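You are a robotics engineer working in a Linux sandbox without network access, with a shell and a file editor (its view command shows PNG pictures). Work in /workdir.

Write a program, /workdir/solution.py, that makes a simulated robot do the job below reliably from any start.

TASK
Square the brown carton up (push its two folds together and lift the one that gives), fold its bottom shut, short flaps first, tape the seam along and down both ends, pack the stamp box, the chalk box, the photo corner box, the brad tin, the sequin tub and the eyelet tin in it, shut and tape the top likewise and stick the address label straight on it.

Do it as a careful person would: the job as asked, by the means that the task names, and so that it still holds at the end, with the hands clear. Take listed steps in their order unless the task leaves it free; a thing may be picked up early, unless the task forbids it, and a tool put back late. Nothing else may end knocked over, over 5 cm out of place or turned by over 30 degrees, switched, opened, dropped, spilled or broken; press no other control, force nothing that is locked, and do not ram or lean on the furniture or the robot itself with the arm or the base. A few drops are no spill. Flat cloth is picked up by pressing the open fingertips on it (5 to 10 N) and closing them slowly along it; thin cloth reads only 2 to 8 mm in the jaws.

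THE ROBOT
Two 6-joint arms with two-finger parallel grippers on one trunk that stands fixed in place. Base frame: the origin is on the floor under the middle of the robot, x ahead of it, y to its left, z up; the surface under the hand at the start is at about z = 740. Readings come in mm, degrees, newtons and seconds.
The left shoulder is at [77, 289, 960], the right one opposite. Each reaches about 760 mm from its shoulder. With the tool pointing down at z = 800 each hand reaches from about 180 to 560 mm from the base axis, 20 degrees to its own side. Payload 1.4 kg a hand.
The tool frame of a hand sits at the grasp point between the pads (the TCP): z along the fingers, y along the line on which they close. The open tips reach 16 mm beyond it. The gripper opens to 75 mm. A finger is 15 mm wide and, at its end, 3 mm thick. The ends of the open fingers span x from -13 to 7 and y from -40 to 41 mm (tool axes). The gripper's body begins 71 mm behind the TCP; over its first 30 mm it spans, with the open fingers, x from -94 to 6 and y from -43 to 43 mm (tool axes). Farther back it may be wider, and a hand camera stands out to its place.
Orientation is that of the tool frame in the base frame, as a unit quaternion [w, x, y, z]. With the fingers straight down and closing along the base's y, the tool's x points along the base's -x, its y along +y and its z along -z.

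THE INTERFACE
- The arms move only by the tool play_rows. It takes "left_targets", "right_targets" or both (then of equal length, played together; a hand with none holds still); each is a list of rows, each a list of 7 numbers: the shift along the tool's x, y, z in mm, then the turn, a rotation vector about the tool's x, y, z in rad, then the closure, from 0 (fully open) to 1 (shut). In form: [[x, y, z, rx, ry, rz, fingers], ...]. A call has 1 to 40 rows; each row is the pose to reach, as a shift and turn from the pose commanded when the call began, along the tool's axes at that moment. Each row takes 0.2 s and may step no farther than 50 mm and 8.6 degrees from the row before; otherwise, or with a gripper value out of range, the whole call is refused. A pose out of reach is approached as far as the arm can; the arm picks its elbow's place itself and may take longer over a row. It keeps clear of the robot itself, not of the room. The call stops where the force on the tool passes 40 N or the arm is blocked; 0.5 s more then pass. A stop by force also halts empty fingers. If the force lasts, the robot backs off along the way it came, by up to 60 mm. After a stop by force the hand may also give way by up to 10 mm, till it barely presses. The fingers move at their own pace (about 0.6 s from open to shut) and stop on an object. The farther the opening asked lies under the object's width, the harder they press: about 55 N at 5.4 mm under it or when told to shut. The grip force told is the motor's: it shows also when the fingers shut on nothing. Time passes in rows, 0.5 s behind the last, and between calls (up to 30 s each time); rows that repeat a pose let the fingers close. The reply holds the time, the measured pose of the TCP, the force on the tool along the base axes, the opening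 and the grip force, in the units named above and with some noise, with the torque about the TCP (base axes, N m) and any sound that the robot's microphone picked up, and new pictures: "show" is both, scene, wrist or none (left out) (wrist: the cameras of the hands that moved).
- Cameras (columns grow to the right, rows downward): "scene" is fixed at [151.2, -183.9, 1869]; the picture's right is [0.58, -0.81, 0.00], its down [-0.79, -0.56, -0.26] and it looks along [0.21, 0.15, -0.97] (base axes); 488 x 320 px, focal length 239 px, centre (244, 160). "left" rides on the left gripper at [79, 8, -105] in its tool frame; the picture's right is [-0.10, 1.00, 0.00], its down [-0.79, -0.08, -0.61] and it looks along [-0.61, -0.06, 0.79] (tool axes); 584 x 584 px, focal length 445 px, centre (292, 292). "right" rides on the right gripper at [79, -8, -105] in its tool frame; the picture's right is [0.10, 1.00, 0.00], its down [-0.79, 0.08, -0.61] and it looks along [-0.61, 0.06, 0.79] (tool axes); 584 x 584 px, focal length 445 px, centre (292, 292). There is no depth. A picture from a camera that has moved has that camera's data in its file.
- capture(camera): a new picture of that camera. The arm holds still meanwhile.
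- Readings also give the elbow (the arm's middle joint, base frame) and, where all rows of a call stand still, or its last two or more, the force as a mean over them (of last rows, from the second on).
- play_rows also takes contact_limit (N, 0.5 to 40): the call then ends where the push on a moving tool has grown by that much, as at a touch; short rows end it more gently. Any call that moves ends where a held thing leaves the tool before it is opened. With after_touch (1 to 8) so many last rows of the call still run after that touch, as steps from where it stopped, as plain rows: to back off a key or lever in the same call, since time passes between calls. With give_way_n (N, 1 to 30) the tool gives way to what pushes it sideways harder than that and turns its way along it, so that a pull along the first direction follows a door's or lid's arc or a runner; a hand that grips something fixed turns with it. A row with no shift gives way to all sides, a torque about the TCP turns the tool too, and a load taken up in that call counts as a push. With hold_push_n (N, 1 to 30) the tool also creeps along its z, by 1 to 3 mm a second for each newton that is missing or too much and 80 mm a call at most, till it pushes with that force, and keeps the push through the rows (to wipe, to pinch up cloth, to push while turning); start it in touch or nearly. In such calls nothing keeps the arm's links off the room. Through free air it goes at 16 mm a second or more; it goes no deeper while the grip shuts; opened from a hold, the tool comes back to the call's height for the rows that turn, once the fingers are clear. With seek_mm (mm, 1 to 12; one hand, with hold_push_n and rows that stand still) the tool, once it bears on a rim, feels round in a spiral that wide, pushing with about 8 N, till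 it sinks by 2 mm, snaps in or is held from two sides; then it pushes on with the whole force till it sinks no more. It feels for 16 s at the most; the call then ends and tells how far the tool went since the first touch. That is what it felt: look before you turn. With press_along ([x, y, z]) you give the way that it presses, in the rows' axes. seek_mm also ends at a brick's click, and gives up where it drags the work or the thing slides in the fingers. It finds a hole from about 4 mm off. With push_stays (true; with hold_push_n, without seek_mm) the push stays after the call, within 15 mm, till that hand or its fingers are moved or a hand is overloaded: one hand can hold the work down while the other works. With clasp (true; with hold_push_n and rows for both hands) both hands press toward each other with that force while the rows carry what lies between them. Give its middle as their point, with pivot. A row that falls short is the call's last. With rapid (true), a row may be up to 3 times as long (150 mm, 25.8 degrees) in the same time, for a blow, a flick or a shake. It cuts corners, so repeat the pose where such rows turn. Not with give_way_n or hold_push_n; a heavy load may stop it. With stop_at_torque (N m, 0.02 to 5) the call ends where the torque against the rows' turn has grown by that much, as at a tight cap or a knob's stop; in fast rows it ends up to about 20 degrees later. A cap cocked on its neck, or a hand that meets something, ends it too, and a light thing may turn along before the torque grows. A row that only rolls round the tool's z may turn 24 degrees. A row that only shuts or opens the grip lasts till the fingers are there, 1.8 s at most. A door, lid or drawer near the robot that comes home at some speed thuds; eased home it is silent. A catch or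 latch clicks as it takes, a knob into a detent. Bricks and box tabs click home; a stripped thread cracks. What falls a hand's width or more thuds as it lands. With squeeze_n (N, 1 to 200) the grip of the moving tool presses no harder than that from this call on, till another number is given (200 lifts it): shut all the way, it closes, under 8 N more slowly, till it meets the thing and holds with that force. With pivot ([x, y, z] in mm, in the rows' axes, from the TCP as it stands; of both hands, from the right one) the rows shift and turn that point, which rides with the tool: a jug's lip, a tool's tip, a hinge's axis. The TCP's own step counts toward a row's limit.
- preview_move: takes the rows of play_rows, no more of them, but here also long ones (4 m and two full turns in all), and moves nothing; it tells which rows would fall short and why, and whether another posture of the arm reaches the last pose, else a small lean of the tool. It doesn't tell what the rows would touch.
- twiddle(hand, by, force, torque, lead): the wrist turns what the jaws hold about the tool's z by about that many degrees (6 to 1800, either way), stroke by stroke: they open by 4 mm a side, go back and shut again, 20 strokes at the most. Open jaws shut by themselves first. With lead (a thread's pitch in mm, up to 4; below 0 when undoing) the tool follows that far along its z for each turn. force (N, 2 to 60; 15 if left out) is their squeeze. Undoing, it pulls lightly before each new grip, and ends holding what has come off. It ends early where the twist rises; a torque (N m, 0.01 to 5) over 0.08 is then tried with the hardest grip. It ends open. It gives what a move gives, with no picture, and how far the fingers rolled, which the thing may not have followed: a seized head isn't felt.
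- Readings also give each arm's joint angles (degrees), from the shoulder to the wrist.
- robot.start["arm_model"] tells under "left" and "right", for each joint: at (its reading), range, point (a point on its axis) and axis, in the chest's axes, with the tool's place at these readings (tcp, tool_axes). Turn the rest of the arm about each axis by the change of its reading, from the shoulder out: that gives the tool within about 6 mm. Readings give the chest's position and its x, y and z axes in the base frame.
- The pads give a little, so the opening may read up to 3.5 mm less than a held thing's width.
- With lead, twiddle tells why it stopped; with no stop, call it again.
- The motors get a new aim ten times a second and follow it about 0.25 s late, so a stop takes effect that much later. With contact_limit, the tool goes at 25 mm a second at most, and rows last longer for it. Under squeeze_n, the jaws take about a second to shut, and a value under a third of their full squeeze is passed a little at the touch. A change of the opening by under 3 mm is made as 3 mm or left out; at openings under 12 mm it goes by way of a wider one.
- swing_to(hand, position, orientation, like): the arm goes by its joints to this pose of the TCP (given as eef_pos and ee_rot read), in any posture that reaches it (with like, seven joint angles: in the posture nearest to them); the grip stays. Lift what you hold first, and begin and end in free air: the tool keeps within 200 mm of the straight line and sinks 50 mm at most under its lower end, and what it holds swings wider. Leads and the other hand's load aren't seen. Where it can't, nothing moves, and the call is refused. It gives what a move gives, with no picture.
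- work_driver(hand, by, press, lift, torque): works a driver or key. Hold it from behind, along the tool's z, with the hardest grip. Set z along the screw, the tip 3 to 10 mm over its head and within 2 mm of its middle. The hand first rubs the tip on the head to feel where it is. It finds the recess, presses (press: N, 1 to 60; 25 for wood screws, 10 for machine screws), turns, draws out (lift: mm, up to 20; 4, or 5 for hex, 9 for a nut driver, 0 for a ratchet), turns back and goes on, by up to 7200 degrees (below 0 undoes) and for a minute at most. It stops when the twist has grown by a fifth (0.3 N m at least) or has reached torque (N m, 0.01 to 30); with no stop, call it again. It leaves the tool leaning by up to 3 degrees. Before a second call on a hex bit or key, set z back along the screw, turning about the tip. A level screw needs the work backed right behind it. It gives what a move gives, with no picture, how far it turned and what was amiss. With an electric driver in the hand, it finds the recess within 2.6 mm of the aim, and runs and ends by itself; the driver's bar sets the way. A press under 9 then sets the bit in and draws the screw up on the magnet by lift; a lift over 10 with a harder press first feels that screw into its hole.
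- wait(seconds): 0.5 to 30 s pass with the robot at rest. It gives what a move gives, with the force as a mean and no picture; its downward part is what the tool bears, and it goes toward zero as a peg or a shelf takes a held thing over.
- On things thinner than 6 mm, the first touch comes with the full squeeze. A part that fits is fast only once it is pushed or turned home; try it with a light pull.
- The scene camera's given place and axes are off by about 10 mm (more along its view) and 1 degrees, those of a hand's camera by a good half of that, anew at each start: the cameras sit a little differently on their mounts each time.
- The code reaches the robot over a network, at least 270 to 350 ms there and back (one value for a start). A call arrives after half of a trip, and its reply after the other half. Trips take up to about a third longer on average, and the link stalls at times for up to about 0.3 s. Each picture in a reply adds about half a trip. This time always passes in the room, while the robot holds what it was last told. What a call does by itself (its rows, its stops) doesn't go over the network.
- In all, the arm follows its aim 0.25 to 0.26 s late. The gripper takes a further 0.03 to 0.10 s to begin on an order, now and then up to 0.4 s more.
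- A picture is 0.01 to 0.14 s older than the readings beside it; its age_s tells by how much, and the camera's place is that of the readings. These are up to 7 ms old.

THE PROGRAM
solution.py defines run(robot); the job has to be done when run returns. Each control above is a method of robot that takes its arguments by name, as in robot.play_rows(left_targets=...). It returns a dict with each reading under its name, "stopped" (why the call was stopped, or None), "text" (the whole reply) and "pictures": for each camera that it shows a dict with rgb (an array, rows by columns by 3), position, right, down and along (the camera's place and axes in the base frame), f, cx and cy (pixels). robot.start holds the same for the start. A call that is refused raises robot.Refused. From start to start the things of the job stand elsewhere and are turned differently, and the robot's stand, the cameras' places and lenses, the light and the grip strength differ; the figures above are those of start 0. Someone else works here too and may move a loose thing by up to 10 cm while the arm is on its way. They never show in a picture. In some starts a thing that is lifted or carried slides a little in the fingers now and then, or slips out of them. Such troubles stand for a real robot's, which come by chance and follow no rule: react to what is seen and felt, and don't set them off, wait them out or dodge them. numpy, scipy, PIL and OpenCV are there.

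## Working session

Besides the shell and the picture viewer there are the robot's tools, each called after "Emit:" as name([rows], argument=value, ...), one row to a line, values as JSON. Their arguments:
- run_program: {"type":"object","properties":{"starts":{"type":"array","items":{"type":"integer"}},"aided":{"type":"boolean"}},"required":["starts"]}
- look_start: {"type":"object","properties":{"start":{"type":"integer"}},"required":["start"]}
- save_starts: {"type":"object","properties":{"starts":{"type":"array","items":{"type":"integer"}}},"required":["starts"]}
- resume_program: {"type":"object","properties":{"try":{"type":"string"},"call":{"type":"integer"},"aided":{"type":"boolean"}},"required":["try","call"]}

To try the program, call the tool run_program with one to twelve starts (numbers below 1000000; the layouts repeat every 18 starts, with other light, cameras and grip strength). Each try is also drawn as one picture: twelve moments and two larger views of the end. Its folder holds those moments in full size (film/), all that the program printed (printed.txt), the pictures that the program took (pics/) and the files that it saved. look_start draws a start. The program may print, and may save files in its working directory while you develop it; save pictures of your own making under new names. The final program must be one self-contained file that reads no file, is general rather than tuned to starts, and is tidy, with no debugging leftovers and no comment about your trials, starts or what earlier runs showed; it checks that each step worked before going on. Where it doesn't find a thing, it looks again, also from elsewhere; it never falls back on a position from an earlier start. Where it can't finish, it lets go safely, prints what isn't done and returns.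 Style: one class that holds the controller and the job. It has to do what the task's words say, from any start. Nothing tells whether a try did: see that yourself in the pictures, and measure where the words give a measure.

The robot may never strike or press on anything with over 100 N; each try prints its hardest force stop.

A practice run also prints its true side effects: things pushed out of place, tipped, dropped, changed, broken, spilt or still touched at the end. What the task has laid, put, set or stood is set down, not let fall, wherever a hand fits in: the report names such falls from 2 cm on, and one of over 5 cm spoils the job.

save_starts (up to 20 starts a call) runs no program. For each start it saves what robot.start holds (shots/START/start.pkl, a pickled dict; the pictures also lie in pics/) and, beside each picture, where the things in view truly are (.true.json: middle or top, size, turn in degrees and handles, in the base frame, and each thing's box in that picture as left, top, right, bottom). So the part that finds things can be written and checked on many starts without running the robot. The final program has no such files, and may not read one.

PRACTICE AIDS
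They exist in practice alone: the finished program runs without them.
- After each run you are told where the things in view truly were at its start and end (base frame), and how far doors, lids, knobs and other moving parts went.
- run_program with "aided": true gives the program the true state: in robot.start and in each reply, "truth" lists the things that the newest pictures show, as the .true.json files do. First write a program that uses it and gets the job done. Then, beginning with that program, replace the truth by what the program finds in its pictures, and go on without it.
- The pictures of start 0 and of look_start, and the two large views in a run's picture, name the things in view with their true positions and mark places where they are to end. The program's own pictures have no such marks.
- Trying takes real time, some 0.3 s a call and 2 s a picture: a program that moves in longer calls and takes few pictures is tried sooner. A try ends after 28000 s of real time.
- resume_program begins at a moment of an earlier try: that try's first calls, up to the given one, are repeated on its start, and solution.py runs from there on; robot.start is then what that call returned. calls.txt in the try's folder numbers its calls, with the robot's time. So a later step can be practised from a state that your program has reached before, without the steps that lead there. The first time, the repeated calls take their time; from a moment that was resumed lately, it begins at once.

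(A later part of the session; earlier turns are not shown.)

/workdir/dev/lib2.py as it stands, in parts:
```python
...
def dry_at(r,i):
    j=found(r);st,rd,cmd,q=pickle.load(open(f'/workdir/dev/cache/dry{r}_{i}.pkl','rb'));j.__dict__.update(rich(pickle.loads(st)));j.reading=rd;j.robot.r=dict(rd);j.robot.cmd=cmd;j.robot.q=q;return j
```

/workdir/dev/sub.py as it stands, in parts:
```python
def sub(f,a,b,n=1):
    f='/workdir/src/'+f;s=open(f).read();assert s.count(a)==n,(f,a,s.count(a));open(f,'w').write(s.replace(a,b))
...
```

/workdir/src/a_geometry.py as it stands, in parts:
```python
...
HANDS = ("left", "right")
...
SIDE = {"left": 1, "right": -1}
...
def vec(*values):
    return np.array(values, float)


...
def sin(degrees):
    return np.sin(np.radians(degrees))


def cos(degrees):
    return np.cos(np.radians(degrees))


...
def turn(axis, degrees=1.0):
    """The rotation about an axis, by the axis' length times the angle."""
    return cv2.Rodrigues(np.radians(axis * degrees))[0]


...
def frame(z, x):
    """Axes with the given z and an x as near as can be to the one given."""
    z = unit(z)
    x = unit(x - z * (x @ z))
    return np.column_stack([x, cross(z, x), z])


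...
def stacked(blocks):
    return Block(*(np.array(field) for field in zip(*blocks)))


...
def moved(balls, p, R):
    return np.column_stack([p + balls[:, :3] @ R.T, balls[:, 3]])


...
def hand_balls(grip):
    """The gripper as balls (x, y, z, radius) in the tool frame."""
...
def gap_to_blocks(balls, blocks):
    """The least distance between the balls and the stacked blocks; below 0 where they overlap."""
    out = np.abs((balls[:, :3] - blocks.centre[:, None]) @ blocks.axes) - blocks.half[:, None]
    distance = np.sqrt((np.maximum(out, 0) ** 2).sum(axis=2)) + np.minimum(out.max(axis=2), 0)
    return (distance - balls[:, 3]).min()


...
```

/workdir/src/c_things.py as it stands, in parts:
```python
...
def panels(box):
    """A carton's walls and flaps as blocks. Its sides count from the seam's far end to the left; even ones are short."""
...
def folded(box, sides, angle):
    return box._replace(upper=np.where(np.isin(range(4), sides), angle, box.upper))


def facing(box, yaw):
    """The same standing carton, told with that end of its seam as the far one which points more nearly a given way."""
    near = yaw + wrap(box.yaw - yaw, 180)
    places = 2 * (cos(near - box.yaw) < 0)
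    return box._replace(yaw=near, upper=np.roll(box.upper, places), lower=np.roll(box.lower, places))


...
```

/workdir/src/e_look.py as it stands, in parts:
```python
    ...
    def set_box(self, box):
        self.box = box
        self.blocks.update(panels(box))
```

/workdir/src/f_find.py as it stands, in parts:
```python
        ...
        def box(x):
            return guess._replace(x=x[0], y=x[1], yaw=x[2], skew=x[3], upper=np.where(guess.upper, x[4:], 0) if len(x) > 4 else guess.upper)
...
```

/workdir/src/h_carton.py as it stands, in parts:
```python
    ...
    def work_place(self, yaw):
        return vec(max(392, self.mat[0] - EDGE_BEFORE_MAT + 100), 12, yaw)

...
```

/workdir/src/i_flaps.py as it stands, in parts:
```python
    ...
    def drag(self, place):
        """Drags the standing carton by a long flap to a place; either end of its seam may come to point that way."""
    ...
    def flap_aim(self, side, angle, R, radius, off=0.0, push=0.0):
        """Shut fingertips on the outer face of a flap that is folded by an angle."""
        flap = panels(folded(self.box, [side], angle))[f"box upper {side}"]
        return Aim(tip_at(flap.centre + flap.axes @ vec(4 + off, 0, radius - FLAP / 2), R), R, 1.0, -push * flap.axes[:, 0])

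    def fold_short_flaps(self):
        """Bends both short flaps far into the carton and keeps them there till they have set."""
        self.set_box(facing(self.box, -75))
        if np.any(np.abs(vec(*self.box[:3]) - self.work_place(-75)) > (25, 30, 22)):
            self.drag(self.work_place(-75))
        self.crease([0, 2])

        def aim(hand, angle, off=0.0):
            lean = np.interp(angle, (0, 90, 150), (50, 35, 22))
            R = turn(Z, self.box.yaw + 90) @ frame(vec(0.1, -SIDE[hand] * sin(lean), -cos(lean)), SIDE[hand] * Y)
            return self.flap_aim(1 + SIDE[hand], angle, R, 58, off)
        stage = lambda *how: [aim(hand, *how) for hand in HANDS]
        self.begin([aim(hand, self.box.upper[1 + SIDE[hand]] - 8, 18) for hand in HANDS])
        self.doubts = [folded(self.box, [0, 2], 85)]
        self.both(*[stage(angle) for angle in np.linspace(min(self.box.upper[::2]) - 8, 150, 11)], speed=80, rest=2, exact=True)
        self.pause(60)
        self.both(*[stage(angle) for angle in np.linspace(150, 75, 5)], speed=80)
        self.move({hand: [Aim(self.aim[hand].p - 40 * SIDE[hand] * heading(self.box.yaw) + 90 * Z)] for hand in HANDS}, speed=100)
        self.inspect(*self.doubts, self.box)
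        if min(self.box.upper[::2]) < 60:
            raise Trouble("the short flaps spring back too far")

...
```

```bash
cd /workdir/dev; cat dev2.py t2.py t6.py mk2.sh; cat lib2.py
```

```text
import pickle, time, traceback
np.set_printoptions(precision=1,suppress=True,linewidth=170)
A=vec
TUPLES={'Held':Held,'Aim':Aim,'Block':Block,'Arm':Arm,'Carton':Carton,'View':View}
def plain(o):
    if isinstance(o,tuple) and hasattr(o,'_fields'):return ('#',type(o).__name__,[({} if f=='masks' else plain(x)) for f,x in zip(o._fields,o)])
    if isinstance(o,dict):return {k:plain(v) for k,v in o.items()}
    if isinstance(o,(list,tuple)):return type(o)(plain(x) for x in o)
    return o
def rich(o):
    if isinstance(o,tuple) and len(o)==3 and isinstance(o[0],str) and o[0]=='#':return TUPLES[o[1]](*[rich(x) for x in o[2]])
    if isinstance(o,dict):return {k:rich(v) for k,v in o.items()}
    if isinstance(o,(list,tuple)):return type(o)(rich(x) for x in o)
    return o
def dump(j,full=False):return pickle.dumps(plain({k:v for k,v in j.__dict__.items() if k not in('robot','reading') and (full or k!='blind')}))
class Logged:
    def __init__(s,robot):s.r=robot;s.start=robot.start;s.Refused=robot.Refused;s.log=[('start',{},robot.start)];s.n=0;s.states={};s.fits=[];s.views=[];s.T={}
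    def __getattr__(s,name):
        f=getattr(s.r,name)
        def call(**kw):
            s.snap();r=f(**kw);s.n+=1;s.log.append((name,kw,{k:v for k,v in r.items() if k!='pictures'}))
            for t in r.get('truth',[]):s.T[t['name'].replace('brown carton ','').replace('brown ','')]=dict(t,n=s.n)
            ex=[l for l in r['text'].split('\n') if not l.startswith(('stops so far','time','left_','right_','chest','left joints','right joints','pictures'))]
            if ex and name!='capture':print('  TEXT',s.n,' | '.join(ex)[:200])
            return r
        return call
    def snap(s):s.states[s.key()]=dump(s.j)
    def key(s):r=s.j.reading;return (round(r['time'],1),)+tuple(np.round(r['left_eef_pos']))+tuple(np.round(r['right_eef_pos']))
    def save(s):
        s.snap();pickle.dump((s.states,{h:np.packbits(b) for h,b in s.j.blind.items()}),open('states2.pkl','wb'));pickle.dump(dict(log=s.log,views=s.views),open('log.pkl','wb'))
def restore(j,state,blind):
    j.__dict__.update(rich(pickle.loads(state)));j.blind={h:np.unpackbits(b)[:584*584].reshape(584,584)>0 for h,b in blind.items()}
_snap=Job.snap
def snap(j,hand):
    v=_snap(j,hand)
    if isinstance(j.robot,Logged):j.robot.views.append((j.robot.n,plain(v),dump(j),j.reading.get('truth')))
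    return v
Job.snap=snap
def run(robot):
    robot=Logged(robot);j=Job(robot);robot.j=j;j.resumed=False
    if robot.start['time']>0:
        import glob
        k=np.array(robot.key());best=(9,None)
        for f in sorted(glob.glob('/workdir/runs/*/states2.pkl'))[::-1]:
            S,blind=pickle.load(open(f,'rb'))
            for kk,v in S.items():
                d=np.abs(np.array(kk)-k).max()
                if d<best[0]:best=(d,v,blind,f)
            if best[0]<1.1:break
        if best[1] is None:print('NO STATE')
        else:restore(j,*best[1:3]);print('state',best[0],best[3]);j.resumed=True
    try:experiment(j)
    except Exception:print('\n'.join(l for l in traceback.format_exc().split('\n') if not l.startswith('    '))[-700:])
    robot.save()
_fit_box=Job.fit_box
def fit_box(j,V,g,w):
    b,q=_fit_box(j,V,g,w);j.lastq=q
    if q<.9:print(f'    fit n{len(V)} wide{int(w)} q{q:.2f}',vec(*b[:3],b.skew),b.upper)
    return b,q
Job.fit_box=fit_box
def flaps(j):
    T=j.robot.T;f=lambda n:f"{T[n]['now']:.0f}" if n in T and T[n]['n']>j.robot.n-3 else '-'
    return 'W'+f('left wall')+'/'+f('back wall')+' B'+'/'.join(f(s+' bottom flap') for s in('left','right','front','back'))+' T'+'/'.join(f(s+' top flap') for s in('left','right','front','back'))
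_inspect=Job.inspect
def inspect(j,*g):
    _inspect(j,*g);T=j.robot.T;b=j.box;e=''
    if 'carton' in T and T['carton']['n']>j.robot.n-3:
        t=T['carton'];e=min((panels(b)[f'box wall {k}'].centre-t['centre'] for k in(1,3)),key=np.linalg.norm);e=f"err{e} {wrap(b.yaw-t['yaw'],180):.1f}"
    print(f'  [{j.robot.n}] box',vec(*b[:3],b.skew).round(),b.upper.round(),f'q{j.lastq:.2f}',e,flaps(j))
Job.inspect=inspect
def say(j,tag,hands=HANDS):print(f'  [{j.robot.n}] {tag}',*[f"{h[0]} e{j.miss(h).round()} F{np.round(j.reading[h+'_wrist_force'])} w{j.width(h):.0f}" for h in hands])
_attempt=Job.attempt
def attempt(j,step,*a):
    n=j.robot.n
    try:return _attempt(j,step,*a)
    finally:
        if j.robot.n>n:print(f"{step.__name__}{[x for x in a if isinstance(x,str)] or ''} {n}-{j.robot.n}")
Job.attempt=attempt
_play=Job.play
VERBOSE=[0]
def play(j,paths,**k):
    if not VERBOSE[0]:return _play(j,paths,**k)
    try:_play(j,paths,show='scene',**k)
    finally:
        t=j.robot.T.get('carton',{})
        print(f'  [{j.robot.n}]',*[f"{h[0]}{j.touch_point(h).round()} e{j.miss(h).round()} F{np.round(j.reading[h+'_wrist_force'])}".replace('.','').replace('  ',' ') for h in paths],flaps(j) if VERBOSE[0]>1 else flaps(j).split()[0],*([t['centre'],t['yaw'],t['tilt']] if t.get('n')==j.robot.n else []))
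Job.play=play
exec(open('lib2.py').read())
J=[(r,found(int(r))) for r in sys.argv[3:]];make_dry();a,b=int(sys.argv[1]),int(sys.argv[2])
Job.pinch.__globals__['DRY']=1;_w=Job.width;Job.width=lambda j,h:max(_w(j,h),3)
def srch(j,n):pass
Job.search=srch
_pt=Job.plan_taping
def pt(j,s,l):
    _c=climb;R=[]
    def c(*a):r=_c(*a);R.append(r[1]);return r
    globals()['climb']=c
    try:x=_pt(j,s,l)
    finally:globals()['climb']=_c
    if l:NOTE.append(f'tape{x.round()} r{max(R):.0f}'.replace('.','').replace('  ',' '))
    return x
Job.plan_taping=pt
for nm in('shift_item','set_aside'):
    def w(f,nm=nm):
        def g(j,n):NOTE.append(nm[:5]+':'+n[:2]);return f(j,n)
        return g
    setattr(Job,nm,w(getattr(Job,nm)))
_pl=Job.plan_label
def pl(j):o=_pl(j);NOTE.append(f'label{o}');return o
Job.plan_label=pl
for r,j in J:
    NOTE=[];t0=time.time()
    for i,(tag,f,*args) in enumerate(j.steps()):
        if i==0:continue
        fn=f'cache/dry{r}_{i}.pkl'
        if i<a:continue
        if i==a and a>1:
            st,rd,cmd,q=pickle.load(open(fn,'rb'));j.__dict__.update(rich(pickle.loads(st)));j.reading=rd;j.robot.r=dict(rd);j.robot.cmd=cmd;j.robot.q=q
        pickle.dump((dump(j),{k:v for k,v in j.reading.items() if k not in('pictures','arm_model')},j.robot.cmd,j.robot.q),open(fn,'wb'))
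        if i>b:break
        AUD.clear()
        try:f(*args);e=''
        except Trouble as x:e=' TROUBLE '+str(x)
        low={k[:5]:round(v) for k,v in AUD.items() if v<(1 if k=='joint' else 4 if k in ITEMS or k in('gun','feeder') else 8) and not(args and k==args[0]) and not(k=='gun' and 'gun' in f.__name__+tag or k=='gun' and 'tap' in tag) and not(k=='feeder' and 'label' in tag)}
        if low or e:NOTE.append(f"<{i} {f.__name__[:12]} {low or ''}{e}>".replace("'",''))
        if e:break
    print(r,*NOTE,f"{j.reading['time']:.0f}s cpu{time.time()-t0:.0f}",flush=True)
exec(open('lib2.py').read())
j=dry_at(10,10);print(j.box)
for x,y,yaw in((392,12,-90),(392,12,-75),(392,12,-60),(392,12,-45),(430,12,-90),(430,12,-60),(370,12,-60)):
    b=j.box._replace(x=x,y=y,yaw=yaw);j.set_box(b);o=[]
    for side in (0,2):
        h,aim,room=j.plan_pinch([side],[folded(b,[side],a) for a in np.linspace(0,45,7)]);o+=[h,round(room),aim(0).p.round()]
    print(x,y,yaw,*o)
#!/bin/bash
cd /workdir/dev; cat ../src/[a-y]_*.py dev2.py "$@" > /workdir/solution.py; python3 -m py_compile /workdir/solution.py
import pickle,glob,sys,time
exec(compile(''.join(open(f).read() for f in sorted(glob.glob('/workdir/src/[a-y]_*.py'))+['/workdir/dev/dev2.py']),'ALL','exec'))
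class Dry:
    Refused=RuntimeError
    def __init__(s,start):
        s.start=start;s.pics=start.get('pictures');s.r={k:v for k,v in start.items() if k not in('pictures','arm_model')};s.n=0;s.cmd={};s.q={};s.T={}
        for h in HANDS:
            w,x,y,z=start[h+'_ee_rot'];s.cmd[h]=(A(*start[h+'_eef_pos']),Rotation.from_quat([x,y,z,w]).as_matrix());s.q[h]=inverse(RATED[h],*s.cmd[h])[0]
    def play_rows(s,**k):
        s.n+=1
        for h in HANDS:
            if h+'_targets' in k:
                p0,R0=s.cmd[h]
                for r in np.array(k[h+'_targets']):
                    p,R=p0+R0@r[:3],R0@Rotation.from_rotvec(r[3:6]).as_matrix();qc=inverse(RATED[h],p,R)[0]-DROOP;L=lag_limit(qc)-BACKLASH;s.q[h]=np.clip(s.q[h],qc-L,qc+L)
                s.cmd[h]=(p,R);s.put(h,r[6]);n=len(k[h+'_targets'])
        s.r['time']+=n*.2+.8
        return dict(s.r,stopped=None,text='',pictures={})
    def put(s,h,grip):
        p,R=forward(RATED[h],s.q[h])[:2];x,y,z,w=Rotation.from_matrix(R).as_quat();q=np.degrees(s.q[h])*([-1,1,1,1,1,-1] if h=='left' else [1,1,1,1,-1,1])+[0,0,90,0,90,0]
        s.r.update({h+'_eef_pos':list(p),h+'_ee_rot':[w,x,y,z],h+'_joint angles':list(np.insert(q,2,0)),h+'_width':75*(1-grip)})
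    def capture(s,**k):s.n+=1;return dict(s.r,stopped=None,text='',pictures=s.pics)
    def wait(s,seconds):s.r['time']+=seconds;return s.capture()
def dry(n):return Job(Dry(pickle.load(open(f'/workdir/shots/{n}/start.pkl','rb'))))
def loadrun(run):
    d=glob.glob(f'/workdir/runs/{run}*')[0];L=pickle.load(open(d+'/log.pkl','rb'));S,blind=pickle.load(open(d+'/states2.pkl','rb'));return L,S,blind
def job_at(run,idx=-1):
    L,S,blind=loadrun(run);r=dict(L['log'][0][2])
    for l in (L['log'][:idx+1] if idx>=0 else L['log']):r.update(l[2])
    j=Job(Dry(r));restore(j,S[(round(r['time'],1),)+tuple(np.round(r['left_eef_pos']))+tuple(np.round(r['right_eef_pos']))],blind)
    for h in HANDS:j.robot.cmd[h]=forward(RATED[h],j.command[h])[:2]
    return j
def truths(L):return {t['name'].replace('brown carton ','').replace('brown ',''):t for l in L['log'] for t in l[2].get('truth',[])}
def project(j,v,P):
    eye,ax=j.camera(v);s=(np.atleast_2d(P)-eye)@ax;f,cx,cy=v.lens
    return s[:,:2]/np.maximum(s[:,2:],1e-3)*f+[cx-.5,cy-.5],s[:,2]
EDG=[(a,b) for a in range(8) for b in range(a) if bin(a^b).count('1')==1]
def overlay(j,v,blocks=None,parts=(),mask=None):
    im=v.rgb.copy()
    if mask:m=j.mask(v,mask);im[m&~ndimage.binary_erosion(m)]=(255,0,255)
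    for n,b in (j.blocks if blocks is None else blocks).items():
        if n=='table':continue
        C=corners(b)
        for a,c in EDG:
            uv,z=project(j,v,np.linspace(C[a],C[c],30));uv=uv[z>30]
            if len(uv)>1:cv2.polylines(im,[np.round(np.clip(uv,-3000,3000)*8).astype(np.int32)],False,(0,255,255),1,cv2.LINE_AA,3)
    for p in parts:
        uv,z=project(j,v,p)
        if z.min()>20:cv2.polylines(im,[np.round(cv2.convexHull(uv.astype(np.float32))*8).astype(np.int32)],True,(0,0,255),1,cv2.LINE_AA,3)
    return im
def show(ims,cols=3,scale=.7,out='/workdir/v/a.png'):
    ims=[cv2.resize(i,None,fx=scale,fy=scale,interpolation=cv2.INTER_AREA) for i in ims];ims+=[ims[0]*0]*(-len(ims)%cols)
    cv2.imwrite(out,np.vstack([np.hstack(ims[i:i+cols]) for i in range(0,len(ims),cols)])[...,::-1])
def alltruth(run):
    L,_,_=loadrun(run);return truths(L)
def views_of(run):return [rich(v[1]) for v in loadrun(run)[0]['views']]
def found(run):
    "job after the survey, with all things found (cached)"
    import os
    j=job_at(run,33);f=f'/workdir/dev/cache/{run}.pkl';os.makedirs('/workdir/dev/cache',exist_ok=True)
    if not os.path.exists(f):
        k=job_at(run,33);L,S,blind=loadrun(run);V=views_of(run)[:16];k.arm=dict(RATED);k.blocks={'table':k.blocks['table']}
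        k.mount=rich(pickle.loads(L['views'][15][2]))['mount'];k.calibrate(V)
        print([k.find(n,V) for n in('leaflet','feeder','gun',*ITEMS)]);k.gun_home=gun_place(k.blocks['gun']);pickle.dump(dump(k),open(f,'wb'))
    j.__dict__.update(rich(pickle.loads(pickle.load(open(f,'rb')))));return j
AUD={}
def make_dry():
    Job.snap=lambda j,h:None;Job.find=lambda j,n,v:True;Job.miss=lambda j,h:np.zeros(3);Job.heard=lambda j,s:True
    def insp(j,*g):
        g=g[0] if g else j.box
        for h in HANDS:
            if not j.held[h].name:j.face(h,middle_of(g),430,-SIDE[h]*50,55)
        j.set_box(g)
    Job.inspect=insp;Job.seize=lambda j,h,n,w,f:j.grip(h,1.0)
    play=Job.play
    def audited(j,paths,**k):
        rows={h:j.commands(h,p) for h,p in paths.items()}
        names=[n for n in j.blocks if not n.startswith(('box','table'))]
        for i in range(1,len(next(iter(rows.values())))):
            B={};C={}
            for h in HANDS:
                c,_,a=rows[h][i] if h in rows else (j.command[h],0,j.aim[h]);q,r=inverse(j.arm[h],a.p,a.R)
                B[h]=arm_balls(j.arm[h],q,np.vstack([hand_balls(a.grip),j.held[h].balls]));C[h]=arm_balls(RATED[h],c,hand_balls(a.grip))
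                if h in rows:
                    AUD['joint']=min(AUD.get('joint',99),r);AUD['robot']=min(AUD.get('robot',99),gap_to_robot(j.arm[h],B[h]))
                    for n in names:AUD[n]=min(AUD.get(n,99),gap_to_blocks(B[h],stacked([j.blocks[n]])))
            AUD['arms']=min(AUD.get('arms',99),gap_between(*B.values()));AUD['cmd']=min(AUD.get('cmd',99),gap_between(*C.values())-30)
        return play(j,paths,**k)
    Job.play=audited
def do(j,name,*a,lim=12):
    AUD.clear();t=time.time();t0=j.reading['time']
    try:getattr(j,name)(*a);e=''
    except Trouble as x:e='TROUBLE '+str(x)
    low={k:round(v) for k,v in AUD.items() if v<(3 if k=='joint' else lim)}
    if AUD or e:print(f"  {name}{[x for x in a if isinstance(x,str)] or ''} {j.reading['time']-t0:.0f}s cpu{time.time()-t:.0f}",low or '',e)
    return not e
def rows_of(run,n,hand):
    "joint commands of call n"
    L,_,_=loadrun(run);j=job_at(run,n-1);p0,R0=forward(RATED[hand],j.command[hand])[:2]
    return j,[(inverse(RATED[hand],p0+R0@r[:3],R0@Rotation.from_rotvec(r[3:6]).as_matrix())[0],r[6]) for r in np.array(L['log'][n][1][hand+'_targets'])]
RUNS={0:'104_start0',2:'104_start2',4:'104_start4',5:'104_start5',10:'099_start10',**{k:f'105_start{k}' for k in(1,3,6,7,8,9,11,12,13,14,15,16)}}
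def loadrun(run):
    d=(glob.glob(f'/workdir/runs/{run}')+glob.glob(f'/workdir/runs/{run}_*'))[0];L=pickle.load(open(d+'/log.pkl','rb'));S,blind=pickle.load(open(d+'/states2.pkl','rb'));return L,S,blind
def surveyed(run):
    k=job_at(run,33);L,S,blind=loadrun(run);V=[rich(v[1]) for v in L['views'][:16]];k.arm=dict(RATED);k.blocks={'table':k.blocks['table']}
    k.mount=rich(pickle.loads(L['views'][15][2]))['mount'];T={t['name']:t for l in L['log'][:34] for t in l[2].get('truth',[])};return k,V,T
def found(run):
    run=RUNS.get(run,run);j=job_at(run,33);j.__dict__.update(rich(pickle.loads(pickle.load(open(f'/workdir/dev/cache/{run}.pkl','rb')))));return j
def dry_at(r,i):
    j=found(r);st,rd,cmd,q=pickle.load(open(f'/workdir/dev/cache/dry{r}_{i}.pkl','rb'));j.__dict__.update(rich(pickle.loads(st)));j.reading=rd;j.robot.r=dict(rd);j.robot.cmd=cmd;j.robot.q=q;return j
```

```bash
cd /workdir; cat src/b_sight.py src/e_look.py src/f_find.py
```

```text
# --------------------------------------------------------------------------- sight

# A hand camera's picture, with the arm's joint angles, the lens (f, cx, cy), the other arm as balls and its colours.
View = namedtuple("View", "hand q rgb lens other masks")


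def rays_of(view, pixels):
    """Unit rays in the camera's axes through pixels (column, row)."""
    f, cx, cy = view.lens
    rays = np.column_stack([(pixels - [cx - 0.5, cy - 0.5]) / f, np.ones(len(pixels))])
    return rays / np.linalg.norm(rays, axis=1)[:, None]


def outside(rays, eye, parts):
    """The angle (rad) by which each ray from the eye passes outside of the convex parts; below 0 where it hits one."""
    least = np.ones(len(rays))
    for part in parts:
        seen = part - eye
        seen /= np.linalg.norm(seen, axis=1)[:, None]
        x, y, z = middle = seen.mean(axis=0)
        flat = seen @ [[y, x * z], [-x, y * z], [0, -x * x - y * y]] / np.maximum(seen @ middle, 0.02)[:, None]
        ring = cv2.convexHull(flat.astype(np.float32), returnPoints=False)[:, 0]
        normals = cross(seen[np.roll(ring, -1)], seen[ring])
        normals /= np.linalg.norm(normals, axis=1)[:, None] + 1e-12
        least = np.minimum(least, (normals @ rays.T).max(axis=0))
    return least


def tints(rgb):
    """Red and blue against green, in hundredths of a logarithm, and the brightness of the strongest channel."""
    smooth = cv2.GaussianBlur(rgb.astype(np.float32), (0, 0), 1.2) + 0.5
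    red, blue = (100 * np.log(smooth[..., c] / smooth[..., 1]) for c in (0, 2))
    return red, blue, smooth.max(axis=2)


def border(rgb, mask, clear, count, random):
    """Pixels on a mask's border, each moved to where the colour changes fastest."""
    v, u = np.nonzero(mask & ~ndimage.binary_erosion(mask) & ndimage.binary_erosion(clear, iterations=5))
    some = random.permutation(len(u))[:count]
    u, v = u[some], v[some]
    soft = cv2.GaussianBlur(mask.astype(np.float32), (0, 0), 2.5)
    normals = np.column_stack([soft[v, u - 1] - soft[v, u + 1], soft[v - 1, u] - soft[v + 1, u]])
    normals /= np.linalg.norm(normals, axis=1)[:, None] + 1e-9
    steps = np.arange(-3, 4.6, 0.5)
    line = [v[:, None] + steps * normals[:, 1:], u[:, None] + steps * normals[:, :1]]
    smooth = cv2.GaussianBlur(rgb.astype(np.float32), (0, 0), 0.9)
    colours = np.stack([ndimage.map_coordinates(smooth[..., c], line, order=1) for c in range(3)])
    change = np.linalg.norm(colours[..., 2:] - colours[..., :-2], axis=0)
    weight = np.maximum(change - 0.6 * change.max(axis=1, keepdims=True), 1e-9)
    return np.column_stack([u, v]) + (weight @ steps[1:-1] / weight.sum(axis=1))[:, None] * normals


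def rectangle_round(points, size):
    """The middle and the yaw, within 45 degrees of the base's axes, of a rectangle of about a size round most of the points."""
    if len(points) < 100:
        raise Trouble("the mat or the carton on it is not in sight")
    spans = {yaw: np.percentile(points @ turn(Z, yaw)[:2, :2], [2, 98], axis=0) for yaw in range(-44, 45, 2)}
    yaw = min(spans, key=lambda yaw: np.linalg.norm(np.ptp(spans[yaw], axis=0) - 0.95 * size))
    return vec(*turn(Z, yaw)[:2, :2] @ spans[yaw].mean(axis=0), yaw)


# Postures of the right arm, mirrored for the left, and poses (x, y, z, yaw, tilt) over the table's ends.
SURVEY_POSTURES = [(9, 21, 1, 69, 19, -86), (32, 15, 13, 35, -7, -94), (-4, 3, 45, 51, 62, 22), (53, 22, -8, 66, 12, 108),
                   (72, 30, -2, 77, -47, -5)]
SURVEY_SIDES = [(440, 300, 1010, 15, 22), (380, 330, 980, 0, 0), (250, 350, 965, 0, -8)]
OPEN_FINGERTIPS = np.array([(5.2, -39, 14.5), (5.2, 39, 14.5)])
# The size of an arm's errors: six joints' zeros, the base's shift and lean, the camera's shift and turn.
USUAL_ERRORS = (0.4, 0.4, 0.4, 1.8, 1.5, 2.1, 0.9, 0.7, 0.7, 0.15, 0.35, 2.5, 3.7, 6.6, 0.3, 0.3, 0.3)


def arm_with_errors(hand, errors):
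    """An arm whose joints' zeros are off, though hardly its TCP in the middle of its reach."""
    arm, middle = RATED[hand]._replace(zero=np.radians(errors[:6])), np.radians([0, 30, -10, 68, 0, 0])
    shift = forward(RATED[hand], middle)[0] - forward(arm, middle)[0] + vec(-1.4, 0, -1.4) + errors[6:9]
    return Arm(arm.base + shift, turn(vec(errors[9], errors[10] - 0.9, 0)), arm.zero)

    # ------------------------------------------------------------------- sight

    def snap(self, hand):
        picture = self.note(self.robot.capture(camera=hand))["pictures"][hand]
        if hand not in self.mount:
            p, R = self.read_pose(hand)
            axes = np.column_stack([picture["right"], picture["down"], picture["along"]])
            self.mount[hand] = (np.array(picture["position"]) - p) @ R, R.T @ axes
        lens = picture["f"], picture["cx"], picture["cy"]
        return View(hand, self.links(hand), np.asarray(picture["rgb"]), lens, self.body(OTHER[hand]), {})

    def camera(self, view):
        p, R = forward(self.arm[view.hand], view.q)[:2]
        offset, axes = self.mount[view.hand]
        return p + R @ offset, R @ axes

    def face(self, hand, target, distance, azimuth, elevation):
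        """Points a hand's camera at a target, as nearly from the wished direction as the room allows."""
        room, offset = self.room(hand, 0.0), self.mount[hand][0]

        def pose(x):
            ray = turn(Z, x[0]) @ vec(cos(x[1]), 0, -sin(x[1]))
            R = turn(ray, x[3]) @ down(x[0], 61 - x[1])
            return target - x[2] * ray - R @ offset, R

        def score(x):
            return min(room(*pose(x)), 35) - 0.3 * np.hypot(x[0] - azimuth, x[1] - elevation) - 0.05 * np.hypot(x[2] - distance, x[3])
        best = climb(score, (azimuth, elevation, distance, 0), (20, 15, 30, 30), self.random, 15)[0]
        self.travel(hand, *pose(best), 0.0)

    def look(self, hand, *sight):
        self.face(hand, *sight)
        return self.snap(hand)

    def mask(self, view, colours):
        """The pixels of a view that have one of the colours."""
        if not view.masks:
            red, blue, bright = tints(view.rgb)
            red, blue = red - self.cast[view.hand][0], blue - self.cast[view.hand][1]
            strength, direction = np.hypot(red, blue), np.degrees(np.arctan2(blue, red))
            for name, (least, most, way, tolerance) in COLOURS.items():
                view.masks[name] = (strength > least) & (strength < most) & (np.abs(wrap(direction - way)) < tolerance) & (bright > 25)
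            lit = np.percentile(bright[~self.blind[view.hand]], 75)
            view.masks["paper"] = (strength < 9) & (bright > 0.68 * lit)
            view.masks["slate"] = (strength < 14) & (bright < 0.48 * lit)
            view.masks["glare"] = view.rgb.min(axis=2) > 247
        return np.any([view.masks[name] for name in colours], axis=0)

    def unhidden(self, view, rays, ignore):
        """Which rays of a view meet neither the robot nor a known thing other than those to ignore."""
        eye = self.camera(view)[0]
        blocks = [b for name, b in self.blocks.items() if not name.startswith(ignore + ("table", "wall"))] + ROBOT_BLOCKS[:1]
        balls = view.other[:, :3] - eye
        distance = np.linalg.norm(balls, axis=1)
        past_arm = rays @ balls.T < np.sqrt(np.maximum(distance ** 2 - (view.other[:, 3] + 8) ** 2, 0))
        return (outside(rays, eye, [corners(block) for block in blocks]) > 0.004) & (past_arm.all(axis=1) | ("arm" in ignore))

    def footprint(self, views, colours, height, ignore):
        """Where the pixels of some colours lie if they are at a height, and the area that each stands for."""
        points, areas = [], []
        for view in views:
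            eye, axes = self.camera(view)
            pixels = np.argwhere((self.mask(view, colours) & ~self.blind[view.hand])[::3, ::3])[:, ::-1] * 3.0
            rays = rays_of(view, pixels) @ axes.T
            rays = rays[(rays[:, 2] < -0.3) & self.unhidden(view, rays, ignore)]
            distance = (height - eye[2]) / rays[:, 2]
            points.append((eye + rays * distance[:, None])[:, :2])
            areas.append((3 * distance / view.lens[0]) ** 2)
        return np.vstack(points), np.concatenate(areas)

    def spot(self, views, colours, height, size, ignore):
        """The place on the table where the views show most of some colours within a patch of that size."""
        points, areas = self.footprint(views, colours, height, ignore)
        cells = np.arange(self.mat[0] - EDGE_BEFORE_MAT - 10, 850, 8.0), np.arange(self.mat[1] - WALL_BESIDE_MAT, 900, 8.0)
        votes = ndimage.gaussian_filter(np.histogram2d(*points.T, cells, weights=areas)[0], size / 24, mode="constant")
        return vec(*(edges[i] + 4 for edges, i in zip(cells, np.unravel_index(np.argmax(votes), votes.shape))))

    def evidence(self, view, parts, leeway, colours, ignore):
        """Rays round some parts with how much each speaks for the thing, and rays along the border of its colours."""
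        eye, axes = self.camera(view)
        mask = ndimage.binary_opening(ndimage.binary_closing(self.mask(view, colours), iterations=2))
        grid = np.argwhere(~self.blind[view.hand][::3, ::3])[:, ::-1] * 3
        slack = leeway / np.linalg.norm(np.vstack(parts).mean(axis=0) - eye)

        def nearby(pixels):
            rays = rays_of(view, pixels) @ axes.T
            keep = outside(rays, eye, [np.vstack(parts)]) < slack
            keep[keep] = self.unhidden(view, rays[keep], ignore)
            return pixels[keep], rays[keep]
        pixels, rays = nearby(grid)
        some = self.random.permutation(len(rays))[:2000]
        u, v = pixels[some].T
        bare = self.mask(view, [name for name in ("wood", "mat") if name not in colours])
        votes = np.where(self.mask(view, ["glare"])[v, u], 0, np.where(mask[v, u], 1, np.where(bare[v, u], -1, -0.2)))
        edge = nearby(border(view.rgb, mask, ~self.blind[view.hand], 1500, self.random))[1][:300]
        return eye, rays[some], votes * np.sqrt(len(rays) / max(len(some), 1)), edge

    def fit(self, views, shape, starts, spread, colours, ignore, leeway=25.0):
        """Fits the outline of a shape, a function from parameters to convex parts, to the views.

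        Gives the parameters, and how well the outline and the colours agree, from 0 to 1.
        """
        seen = [self.evidence(view, shape(starts[0]), leeway + 2 * spread[0], colours, ignore) for view in views]
        seen = sorted(seen, key=lambda sight: -np.maximum(sight[2], 0).sum())[:5]

        def overlap(x):
            parts, strangeness = shape(x), (((x - np.array(starts)) / spread) ** 2).sum(axis=1).min()
            return sum(votes @ np.clip(0.5 - 100 * outside(rays, eye, parts), 0, 1) for eye, rays, votes, _ in seen) - strangeness

        def misses(x):
            parts = shape(x)
            return np.concatenate([445 * outside(edge, eye, parts) for eye, _, _, edge in seen])
        best = max((climb(overlap, start, spread, self.random, 4 + 2 * len(spread), 25) for start in starts), key=lambda found: found[1])[0]
        best = settle(misses, best, np.array(spread) / 10, (4, 3, 2, 1.5, 1.5))
        beyond = np.concatenate([outside(rays, eye, shape(best)) * np.linalg.norm(shape(best)[0][0] - eye) for eye, rays, _, _ in seen])
        votes = np.concatenate([sight[2] for sight in seen])
        right, wrong = votes[(votes > 0) & (beyond < 1)], votes[np.where(votes > 0, (beyond > 1) & (beyond < leeway), beyond < -1)]
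        return best, right.sum() / (right.sum() + np.abs(wrong).sum() + 20)

    # ------------------------------------------------------------- calibration

    def survey(self):
        """Views of the whole table from postures that turn every joint, with the hands high above it."""
        self.blocks["unknown near"] = Block(vec(500, 0, 800), np.eye(3), vec(400, 900, 60))
        self.blocks["unknown far"] = Block(vec(750, 0, 900), np.eye(3), vec(200, 900, 150))
        outer, inner = sorted(HANDS, key=lambda hand: -SIDE[hand] * self.aim[hand].p[1])
        views = []
        self.rest(outer)
        for hand in (inner, outer):
            postures = np.radians(SURVEY_POSTURES) * ([-1, 1, 1, 1, -1, -1] if hand == "left" else 1)
            poses = [forward(RATED[hand], q)[:2] for q in postures]
            poses += [(vec(x, SIDE[hand] * y, z), down(SIDE[hand] * yaw, tilt)) for x, y, z, yaw, tilt in SURVEY_SIDES]
            for pose in poses:
                self.travel(hand, *pose, 0.0)
                views.append(self.snap(hand))
        del self.blocks["unknown near"], self.blocks["unknown far"]
        return views

    def rest(self, hand):
        place = vec(260, SIDE[hand] * 340, 965)
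        if not self.held[hand].name and np.linalg.norm(self.aim[hand].p - place) > 15:
            self.travel(hand, place, down(0, -5))

    def meet_camera(self, hand, views):
        """Learns a camera's colour cast and what its gripper hides; gives the rays to the open fingertips."""
        red, blue, bright = np.array([tints(view.rgb) for view in views]).transpose(1, 0, 2, 3)
        green = (red < -35) & (blue < -5) & (bright > 50)
        if green.sum() < 5000:
            raise Trouble("the cutting mat is not in sight")
        self.cast[hand] = vec(np.median(red[green]), np.median(blue[green])) - MAT_TINT
        peak = np.sort(bright, axis=0)[-2]
        patches = ndimage.label(ndimage.binary_opening(peak < 0.56 * np.median(peak[:200])))[0]
        gripper = np.isin(patches, patches[-60:][patches[-60:] > 0])
        self.blind[hand] = ndimage.binary_dilation(gripper, iterations=3)
        tips = []
        for first in (90, 292):
            v, u = np.nonzero(gripper[:, first:first + 202])
            tips.append((first + u[v < v.min() + 5].mean(), v[v < v.min() + 5].mean()))
        return rays_of(views[0], np.array(tips))

    def calibrate(self, views):
        """Finds the errors of both arms and cameras, with the places of the mat and the flat carton, from the mat's outline."""
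        tips = {hand: self.meet_camera(hand, [view for view in views if view.hand == hand]) for hand in HANDS}
        mounts, edges = dict(self.mount), []
        for view in views:
            green = ndimage.binary_opening(ndimage.binary_closing(self.mask(view, ["mat"]), iterations=3), iterations=2)
            lit = green & (view.rgb[..., 1] > 0.62 * np.median(view.rgb[green, 1] if green.any() else 0))
            clear = ndimage.binary_dilation(lit, iterations=7) & ~self.blind[view.hand]
            edges.append(rays_of(view, border(view.rgb, green, clear, 150, self.random)))
        mat = rectangle_round(self.footprint(views, ["mat"], MAT_TOP, ())[0], 2 * MAT_HALF)
        card = self.footprint(views, ["card"], MAT_TOP + 10, ())[0]
        flat = rectangle_round(card[np.linalg.norm(card - mat[:2], axis=1) < 260], FLAT_SIZE) - [0, 0, 90]
        flat_parts = carton_parts(Carton(0, 0, 0, ON_SIDE, FLAT_SKEW, OPEN, OPEN))
        flat_parts = [flat_parts[0]] + [np.vstack(flat_parts[i:i + 2]) for i in (1, 3, 5, 7)]

        def misses(x):
            found = []
            for hand, errors in zip(HANDS, x[6:].reshape(2, -1)):
                self.arm[hand] = arm_with_errors(hand, errors[:11])
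                offset, axes = self.mount[hand] = mounts[hand][0] + mounts[hand][1] @ errors[11:14], mounts[hand][1] @ turn(errors[14:])
                seen = (OPEN_FINGERTIPS - offset) @ axes
                found += [110 * (seen / np.linalg.norm(seen, axis=1)[:, None] - tips[hand])[:, :2].ravel()] * 16
            under, over = placed([cuboid(*np.outer(MAT_HALF, (-1, 1)), (TABLE, MAT_TOP))], *x[:3]), placed(flat_parts, *x[3:6])
            for view, edge in zip(views, edges):
                eye, axes = self.camera(view)
                rays = edge @ axes.T
                found.append(445 * np.maximum(outside(rays, eye, under), -outside(rays, eye, over)))
            return np.concatenate(found)
        leeway = np.r_[99, 99, 5, 99, 99, 30, np.tile(USUAL_ERRORS, 2)] / 2.5
        best = settle(misses, np.r_[mat, flat, np.zeros(34)], leeway, (80, 60, 40, 25, 15, 10, 6, 4, 3, 2, 1.5, 1.5))
        agreement = np.mean(np.abs(misses(best)) < 2)
        if agreement < 0.7:
            self.arm, self.mount = dict(RATED), mounts
            raise Trouble("the views of the mat do not agree")
        for hand in HANDS:
            self.anchor(hand)
        self.mat = best[:3]
        self.blocks["wall"] = Block(vec(500, self.mat[1] - WALL_BESIDE_MAT - 100, 1000), np.eye(3), vec(900, 100, 900))
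        self.set_box(Carton(*best[3:6], ON_SIDE, FLAT_SKEW, OPEN, OPEN))

    def set_box(self, box):
        self.box = box
        self.blocks.update(panels(box))

    # ---------------------------------------------------------- finding things

    def find_leaflet(self, views):
        face = lambda place: [corners(leaflet_block(*place))[:4]]
        place, quality = self.fit(views, face, [(self.mat[0] + 240, self.mat[1], 0)], (35, 40, 8), ["paper"], ("leaflet",))
        self.blocks["leaflet"] = leaflet_block(*place)
        return quality > 0.5

    def find_gun(self, views):
        colours, ignore = ["red", "tape"], ("gun",)
        roll = self.spot(views, ["red"], GUN_HEIGHT + 25, 75, ignore)
        shape = lambda at: placed([part - ROLL for part in GUN_PARTS], *at, GUN_HEIGHT)
        (x, y, yaw), quality = self.fit(views, shape, [(*roll, yaw) for yaw in (0, 90, 180, 270)], (25, 25, 30), colours, ignore, 130)
        if quality > 0.5:
            self.blocks["gun"] = gun_block(*(vec(x, y, 0) - turn(Z, yaw) @ ROLL)[:2], yaw)
        return quality > 0.5

    def find_item(self, name, views, floor=TABLE):
        colour, size = ITEMS[name][:2]
        x, y = self.spot(views, [colour], floor + size[2] / 2, size[0], (name,))
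        if is_round(name):
            solid, starts, spread = drum(0, 0, size[0] / 2, 0, size[2]), [(x, y)], (12, 12)
        else:
            solid, starts, spread = cuboid(*np.outer(size[:2], (-0.5, 0.5)), (0, size[2])), [(x, y, a) for a in (0, 60, 120)], (12, 12, 20)
        place, quality = self.fit(views, lambda at: placed([solid], *at, z=floor), starts, spread, [colour], (name,))
        if quality > 0.55:
            self.blocks[name] = Block(vec(*place[:2], floor + size[2] / 2), turn(Z, 0 if is_round(name) else place[2]), size / 2)
        return quality > 0.55

    def find_label(self, views):
        """Finds the feeder, and on it the label, whose free end points toward the robot."""
        ignore = ("feeder",)
        x, y = self.spot(views, ["slate"], TABLE + 45, 120, ignore)
        solid = cuboid(*np.outer(FEEDER_HALF[:2], (-1, 1)), (TABLE, LABEL_HEIGHT))
        (x, y, yaw), quality = self.fit(views, lambda at: placed([solid], *at), [(x, y, 0), (x, y, 45)], (20, 20, 15), ["slate"], ignore)
        if quality < 0.5:
            return False
        yaw = wrap(yaw, 90)
        self.blocks["feeder"] = Block(vec(x, y, TABLE + FEEDER_HALF[2]), turn(Z, yaw), FEEDER_HALF)
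        sheet = cuboid(*np.outer(LABEL_HALF, (-1, 1)), (LABEL_HEIGHT,))
        start = vec(*(vec(x, y, 0) - FEEDER_BEHIND_LABEL * heading(yaw))[:2], yaw)
        place, quality = self.fit(views, lambda at: placed([sheet], *at), [start], (4, 4, 3), ["paper"], ignore, 8)
        self.label = place if quality > 0.5 else None
        return quality > 0.5

    def find(self, name, views):
        finders = {"leaflet": self.find_leaflet, "gun": self.find_gun, "feeder": self.find_label}
        return finders[name](views) if name in finders else self.find_item(name, views)

    def search(self, name):
        """Looks for a thing where it was last seen, and then all over the table."""
        places = [vec(x, y, TABLE) for y in (-350, 400, 0) for x in (300, 550)]
        if name in self.blocks:
            last = self.blocks[name].centre
            places = [last] + sorted(places, key=lambda place: np.linalg.norm(place - last))
        for place in places:
            hand = min(HANDS, key=lambda hand: (bool(self.held[hand].name), -SIDE[hand] * place[1]))
            bearing = np.degrees(np.arctan2(*(place - self.arm[hand].base)[1::-1]))
            if self.find(name, [self.look(hand, place, 330, bearing + swing, 60) for swing in (-25, 25)]):
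                return
        raise Trouble(f"the {name} is not found")

    def find_things(self):
        views = self.survey()
        self.calibrate(views)
        for name in [name for name in ("leaflet", "feeder", "gun", *ITEMS) if not self.find(name, views)]:
            self.search(name)
        self.gun_home = gun_place(self.blocks["gun"])

    def fit_box(self, views, guess, widely):
        """The carton that fits the views best, starting from a guess, and how well it does."""
        stands = guess.tipped[2, 2] > 0.5
        start, spread = [guess.x, guess.y, guess.yaw, guess.skew], [12, 12, 4, 5]
        if stands and min(guess.upper) < 89:
            start, spread = start + list(guess.upper), spread + [8 if angle else 1.5 for angle in guess.upper]

        def box(x):
            return guess._replace(x=x[0], y=x[1], yaw=x[2], skew=x[3], upper=np.where(guess.upper, x[4:], 0) if len(x) > 4 else guess.upper)
        starts = [start]
        if widely:
            middle = self.spot(views, ["card"], middle_of(guess)[2], 250, ("box",))
            starts, spread = [[*middle, guess.yaw + a, *start[3:]] for a in (0, -45, 45)], 3 * np.array(spread)
        best, quality = self.fit(views, lambda x: carton_parts(box(x)), starts, spread, ["card", "tape"], ("box", *ITEMS))
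        return box(best), quality

    def inspect(self, *guesses):
        """Looks at the carton from both sides, and if need be from more; it is as it was, or like one of the guesses."""
        guesses, views = guesses or (self.box,), []
        hands = [hand for hand in HANDS if not self.held[hand].name]
        for azimuth, elevation in ((50, 55), (15, 50), (85, 50)):
            for hand in hands:
                self.face(hand, middle_of(guesses[0]), 430, -SIDE[hand] * azimuth, elevation)
            views += [self.snap(hand) for hand in hands]
            for widely in (False, True) if len(views) > 1 else ():
                box, quality = max((self.fit_box(views, guess, widely) for guess in guesses), key=lambda found: found[1])
                if quality > 0.9:
                    return self.set_box(box)
        raise Trouble("the carton is not as it should be")
```

```bash
cd /workdir/dev; cat sub.py; python3 - <<'E'
exec(open('sub.py').read())
sub('i_flaps','''        self.set_box(facing(self.box, -75))
        if np.any(np.abs(vec(*self.box[:3]) - self.work_place(-75)) > (25, 30, 22)):
            self.drag(self.work_place(-75))''','''        self.set_box(facing(self.box, -60))
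        if np.any(np.abs(vec(*self.box[:3]) - self.work_place(-60)) > (25, 30, 10)):
            self.drag(self.work_place(-60))''')
E
grep -n "work_place(-60)" ../src/*.py
```

```text
def sub(f,a,b,n=1):
    f='/workdir/src/'+f;s=open(f).read();assert s.count(a)==n,(f,a,s.count(a));open(f,'w').write(s.replace(a,b))
def between(f,a,b,new):
    f='/workdir/src/'+f;s=open(f).read();i=s.index(a);k=s.index(b,i) if b else len(s);open(f,'w').write(s[:i]+new+s[k:])
../src/k_pack.py:13:        self.drag(self.work_place(-60))Traceback (most recent call last):
  File "<stdin>", line 2, in <module>
  File "<string>", line 2, in sub
FileNotFoundError: [Errno 2] No such file or directory: '/workdir/src/i_flaps'
```

```bash
cd /workdir/dev; python3 - <<'E'
exec(open('sub.py').read())
sub('i_flaps.py','''        self.set_box(facing(self.box, -75))
        if np.any(np.abs(vec(*self.box[:3]) - self.work_place(-75)) > (25, 30, 22)):
            self.drag(self.work_place(-75))''','''        self.set_box(facing(self.box, -60))
        if np.any(np.abs(vec(*self.box[:3]) - self.work_place(-60)) > (25, 30, 10)):
            self.drag(self.work_place(-60))''')
E
export OMP_NUM_THREADS=1
(timeout 550 python3 t2.py 1 25 10 > /tmp/o1.txt 2>&1 &) ; timeout 550 python3 t2.py 1 25 0 > /tmp/o2.txt 2>&1; sleep 5; tail -n 8 /tmp/o1.txt /tmp/o2.txt
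```

```text
==> /tmp/o1.txt <==
10 set_a:st set_a:ch <10 fold_short_f  TROUBLE the right hand cannot reach [ 458. -106.  991.]> 357s cpu10

==> /tmp/o2.txt <==
0 set_a:st set_a:ch set_a:ph <10 fold_short_f  TROUBLE the right hand cannot reach [ 458. -106.  991.]> 390s cpu11
```

```bash
cd /workdir/dev; cat > t6.py <<'E'
exec(open('lib2.py').read())
j=dry_at(10,10);print(j.box)
def aim(j,hand, angle, off=0.0,L=(50,35,22),fw=0.1,rad=58):
    lean = np.interp(angle, (0, 90, 150), L)
    R = turn(Z, j.box.yaw + 90) @ frame(vec(fw, -SIDE[hand] * sin(lean), -cos(lean)), SIDE[hand] * Y)
    return j.flap_aim(1 + SIDE[hand], angle, R, rad, off)
for x,y,yaw in((392,12,-90),(392,12,-75),(392,12,-60),(392,12,-45),(430,12,-60),(370,12,-60)):
    b=j.box._replace(x=x,y=y,yaw=yaw);j.set_box(b);print(x,y,yaw)
    for h in HANDS:
        room=j.room(h,1.0,('box',),True)
        print('  ',h,[round(room(*aim(j,h,*a))) for a in((10,18),(10,),(45,),(75,),(90,),(120,),(150,))], [round(gap_to_blocks(moved(hand_balls(1.0),*aim(j,h,a)[:2]),stacked(list(panels(folded(b,[0,2],a)).values())))) for a in (10,45,90,120,150)],aim(j,h,10,18).p.round())
E
python3 t6.py
```

```text
Carton(x=np.float64(392.0), y=np.float64(12.0), yaw=np.float64(-90.0), tipped=array([[1., 0., 0.],
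       [0., 1., 0.],
       [0., 0., 1.]]), skew=90.0, upper=array([0., 0., 0., 0.]), lower=array([0., 0., 0., 0.]))
392 12 -90
   left [110, 122, 132, 134, 133, 131, 130] [2, 2, 1, -1, -3] [390. 147. 991.]
   right [121, 131, 137, 137, 136, 134, 130] [2, 2, 1, -1, -3] [ 390. -123.  991.]
392 12 -75
   left [133, 133, 135, 135, 135, 133, 130] [2, 2, 1, -1, -3] [355. 142. 991.]
   right [51, 64, 84, 100, 107, 115, 118] [2, 2, 1, -1, -3] [ 426. -119.  991.]
392 12 -60
   left [102, 114, 134, 135, 135, 130, 121] [2, 2, 1, -1, -3] [323. 129. 991.]
   right [-48, -32, 17, 45, 57, 75, 78] [2, 2, 1, -1, -3] [ 458. -106.  991.]
392 12 -45
   left [78, 94, 114, 113, 108, 99, 88] [2, 2, 1, -1, -3] [295. 107. 991.]
   right [-121, -117, -95, -33, -12, 25, 29] [2, 2, 1, -1, -3] [487. -85. 991.]
430 12 -60
   left [132, 133, 135, 135, 134, 132, 130] [2, 2, 1, -1, -3] [361. 129. 991.]
   right [-92, -86, -28, 19, 32, 54, 66] [2, 2, 1, -1, -3] [ 496. -106.  991.]
370 12 -60
   left [82, 95, 123, 125, 121, 112, 103] [2, 2, 1, -1, -3] [301. 129. 991.]
   right [-29, -15, 30, 57, 68, 83, 83] [2, 2, 1, -1, -3] [ 436. -106.  991.]
```

```bash
cd /workdir/dev; cat > t6.py <<'E'
exec(open('lib2.py').read())
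j=dry_at(10,10)
def aim(j,hand,sw,fw,angle, off=0.0,L=(50,35,22),rad=58):
    lean = np.interp(angle, (0, 90, 150), L)
    R = turn(Z, j.box.yaw + 90+sw) @ frame(vec(fw*sin(lean), -SIDE[hand] * sin(lean), -cos(lean)), SIDE[hand] * Y)
    return j.flap_aim(1 + SIDE[hand], angle, R, rad, off)
for x,y,yaw in((392,12,-60),(430,12,-55),):
  b=j.box._replace(x=x,y=y,yaw=yaw);j.set_box(b);print(x,y,yaw)
  for h in ('right',):
    for sw,fw in((0,.15),(0,.4),(0,.7),(-15,.15),(-15,.4),(-30,.15),(-30,.4)):
        room=j.room(h,1.0,('box',),True)
        P=lambda a:stacked([v for k,v in panels(folded(b,[0,2],a)).items() if k[-1] in '13'])
        O=lambda a:stacked([v for k,v in panels(folded(b,[0,2],a)).items() if k[-1] in '02'])
        print('  ',h,sw,fw,[round(room(*aim(j,h,sw,fw,*a))) for a in((10,18),(45,),(90,),(150,))], [round(gap_to_blocks(moved(hand_balls(1.0),*aim(j,h,sw,fw,a)[:2]),P(a))) for a in (10,45,90,120,150)],[round(gap_to_blocks(moved(hand_balls(1.0),*aim(j,h,sw,fw,a)[:2]),O(a))) for a in (10,45,90,120,150)])
E
python3 t6.py
```

```text
392 12 -60
   right 0 0.15 [-42, 17, 52, 72] [64, 43, 29, 28, 30] [2, 2, 1, -1, -3]
   right 0 0.4 [3, 48, 71, 78] [48, 27, 13, 12, 19] [2, 2, 0, -1, -3]
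   right 0 0.7 [15, 54, 75, 79] [30, 11, -5, -4, 6] [1, 2, 0, -1, -3]
   right -15 0.15 [49, 79, 97, 97] [54, 29, 18, 22, 26] [2, 2, 1, -1, -3]
   right -15 0.4 [77, 112, 129, 125] [39, 13, 6, 11, 17] [1, 2, 0, -1, -3]
   right -30 0.15 [116, 129, 133, 118] [39, 21, 10, 16, 22] [1, 1, 1, -1, -3]
   right -30 0.4 [139, 139, 136, 128] [23, 8, -1, 7, 15] [1, 1, 0, -1, -3]
430 12 -55
   right 0 0.15 [-100, -75, 2, 34] [64, 43, 29, 28, 30] [2, 2, 1, -1, -3]
   right 0 0.4 [-35, 18, 43, 54] [48, 27, 13, 12, 19] [2, 2, 0, -1, -3]
   right 0 0.7 [-25, 25, 46, 54] [30, 11, -5, -4, 6] [1, 2, 0, -1, -3]
   right -15 0.15 [-27, 33, 60, 60] [54, 29, 18, 22, 26] [2, 2, 1, -1, -3]
   right -15 0.4 [50, 84, 102, 97] [39, 13, 6, 11, 17] [1, 2, 0, -1, -3]
   right -30 0.15 [74, 95, 103, 79] [39, 21, 10, 16, 22] [1, 1, 1, -1, -3]
   right -30 0.4 [117, 134, 130, 113] [23, 8, -1, 7, 15] [1, 1, 0, -1, -3]
```

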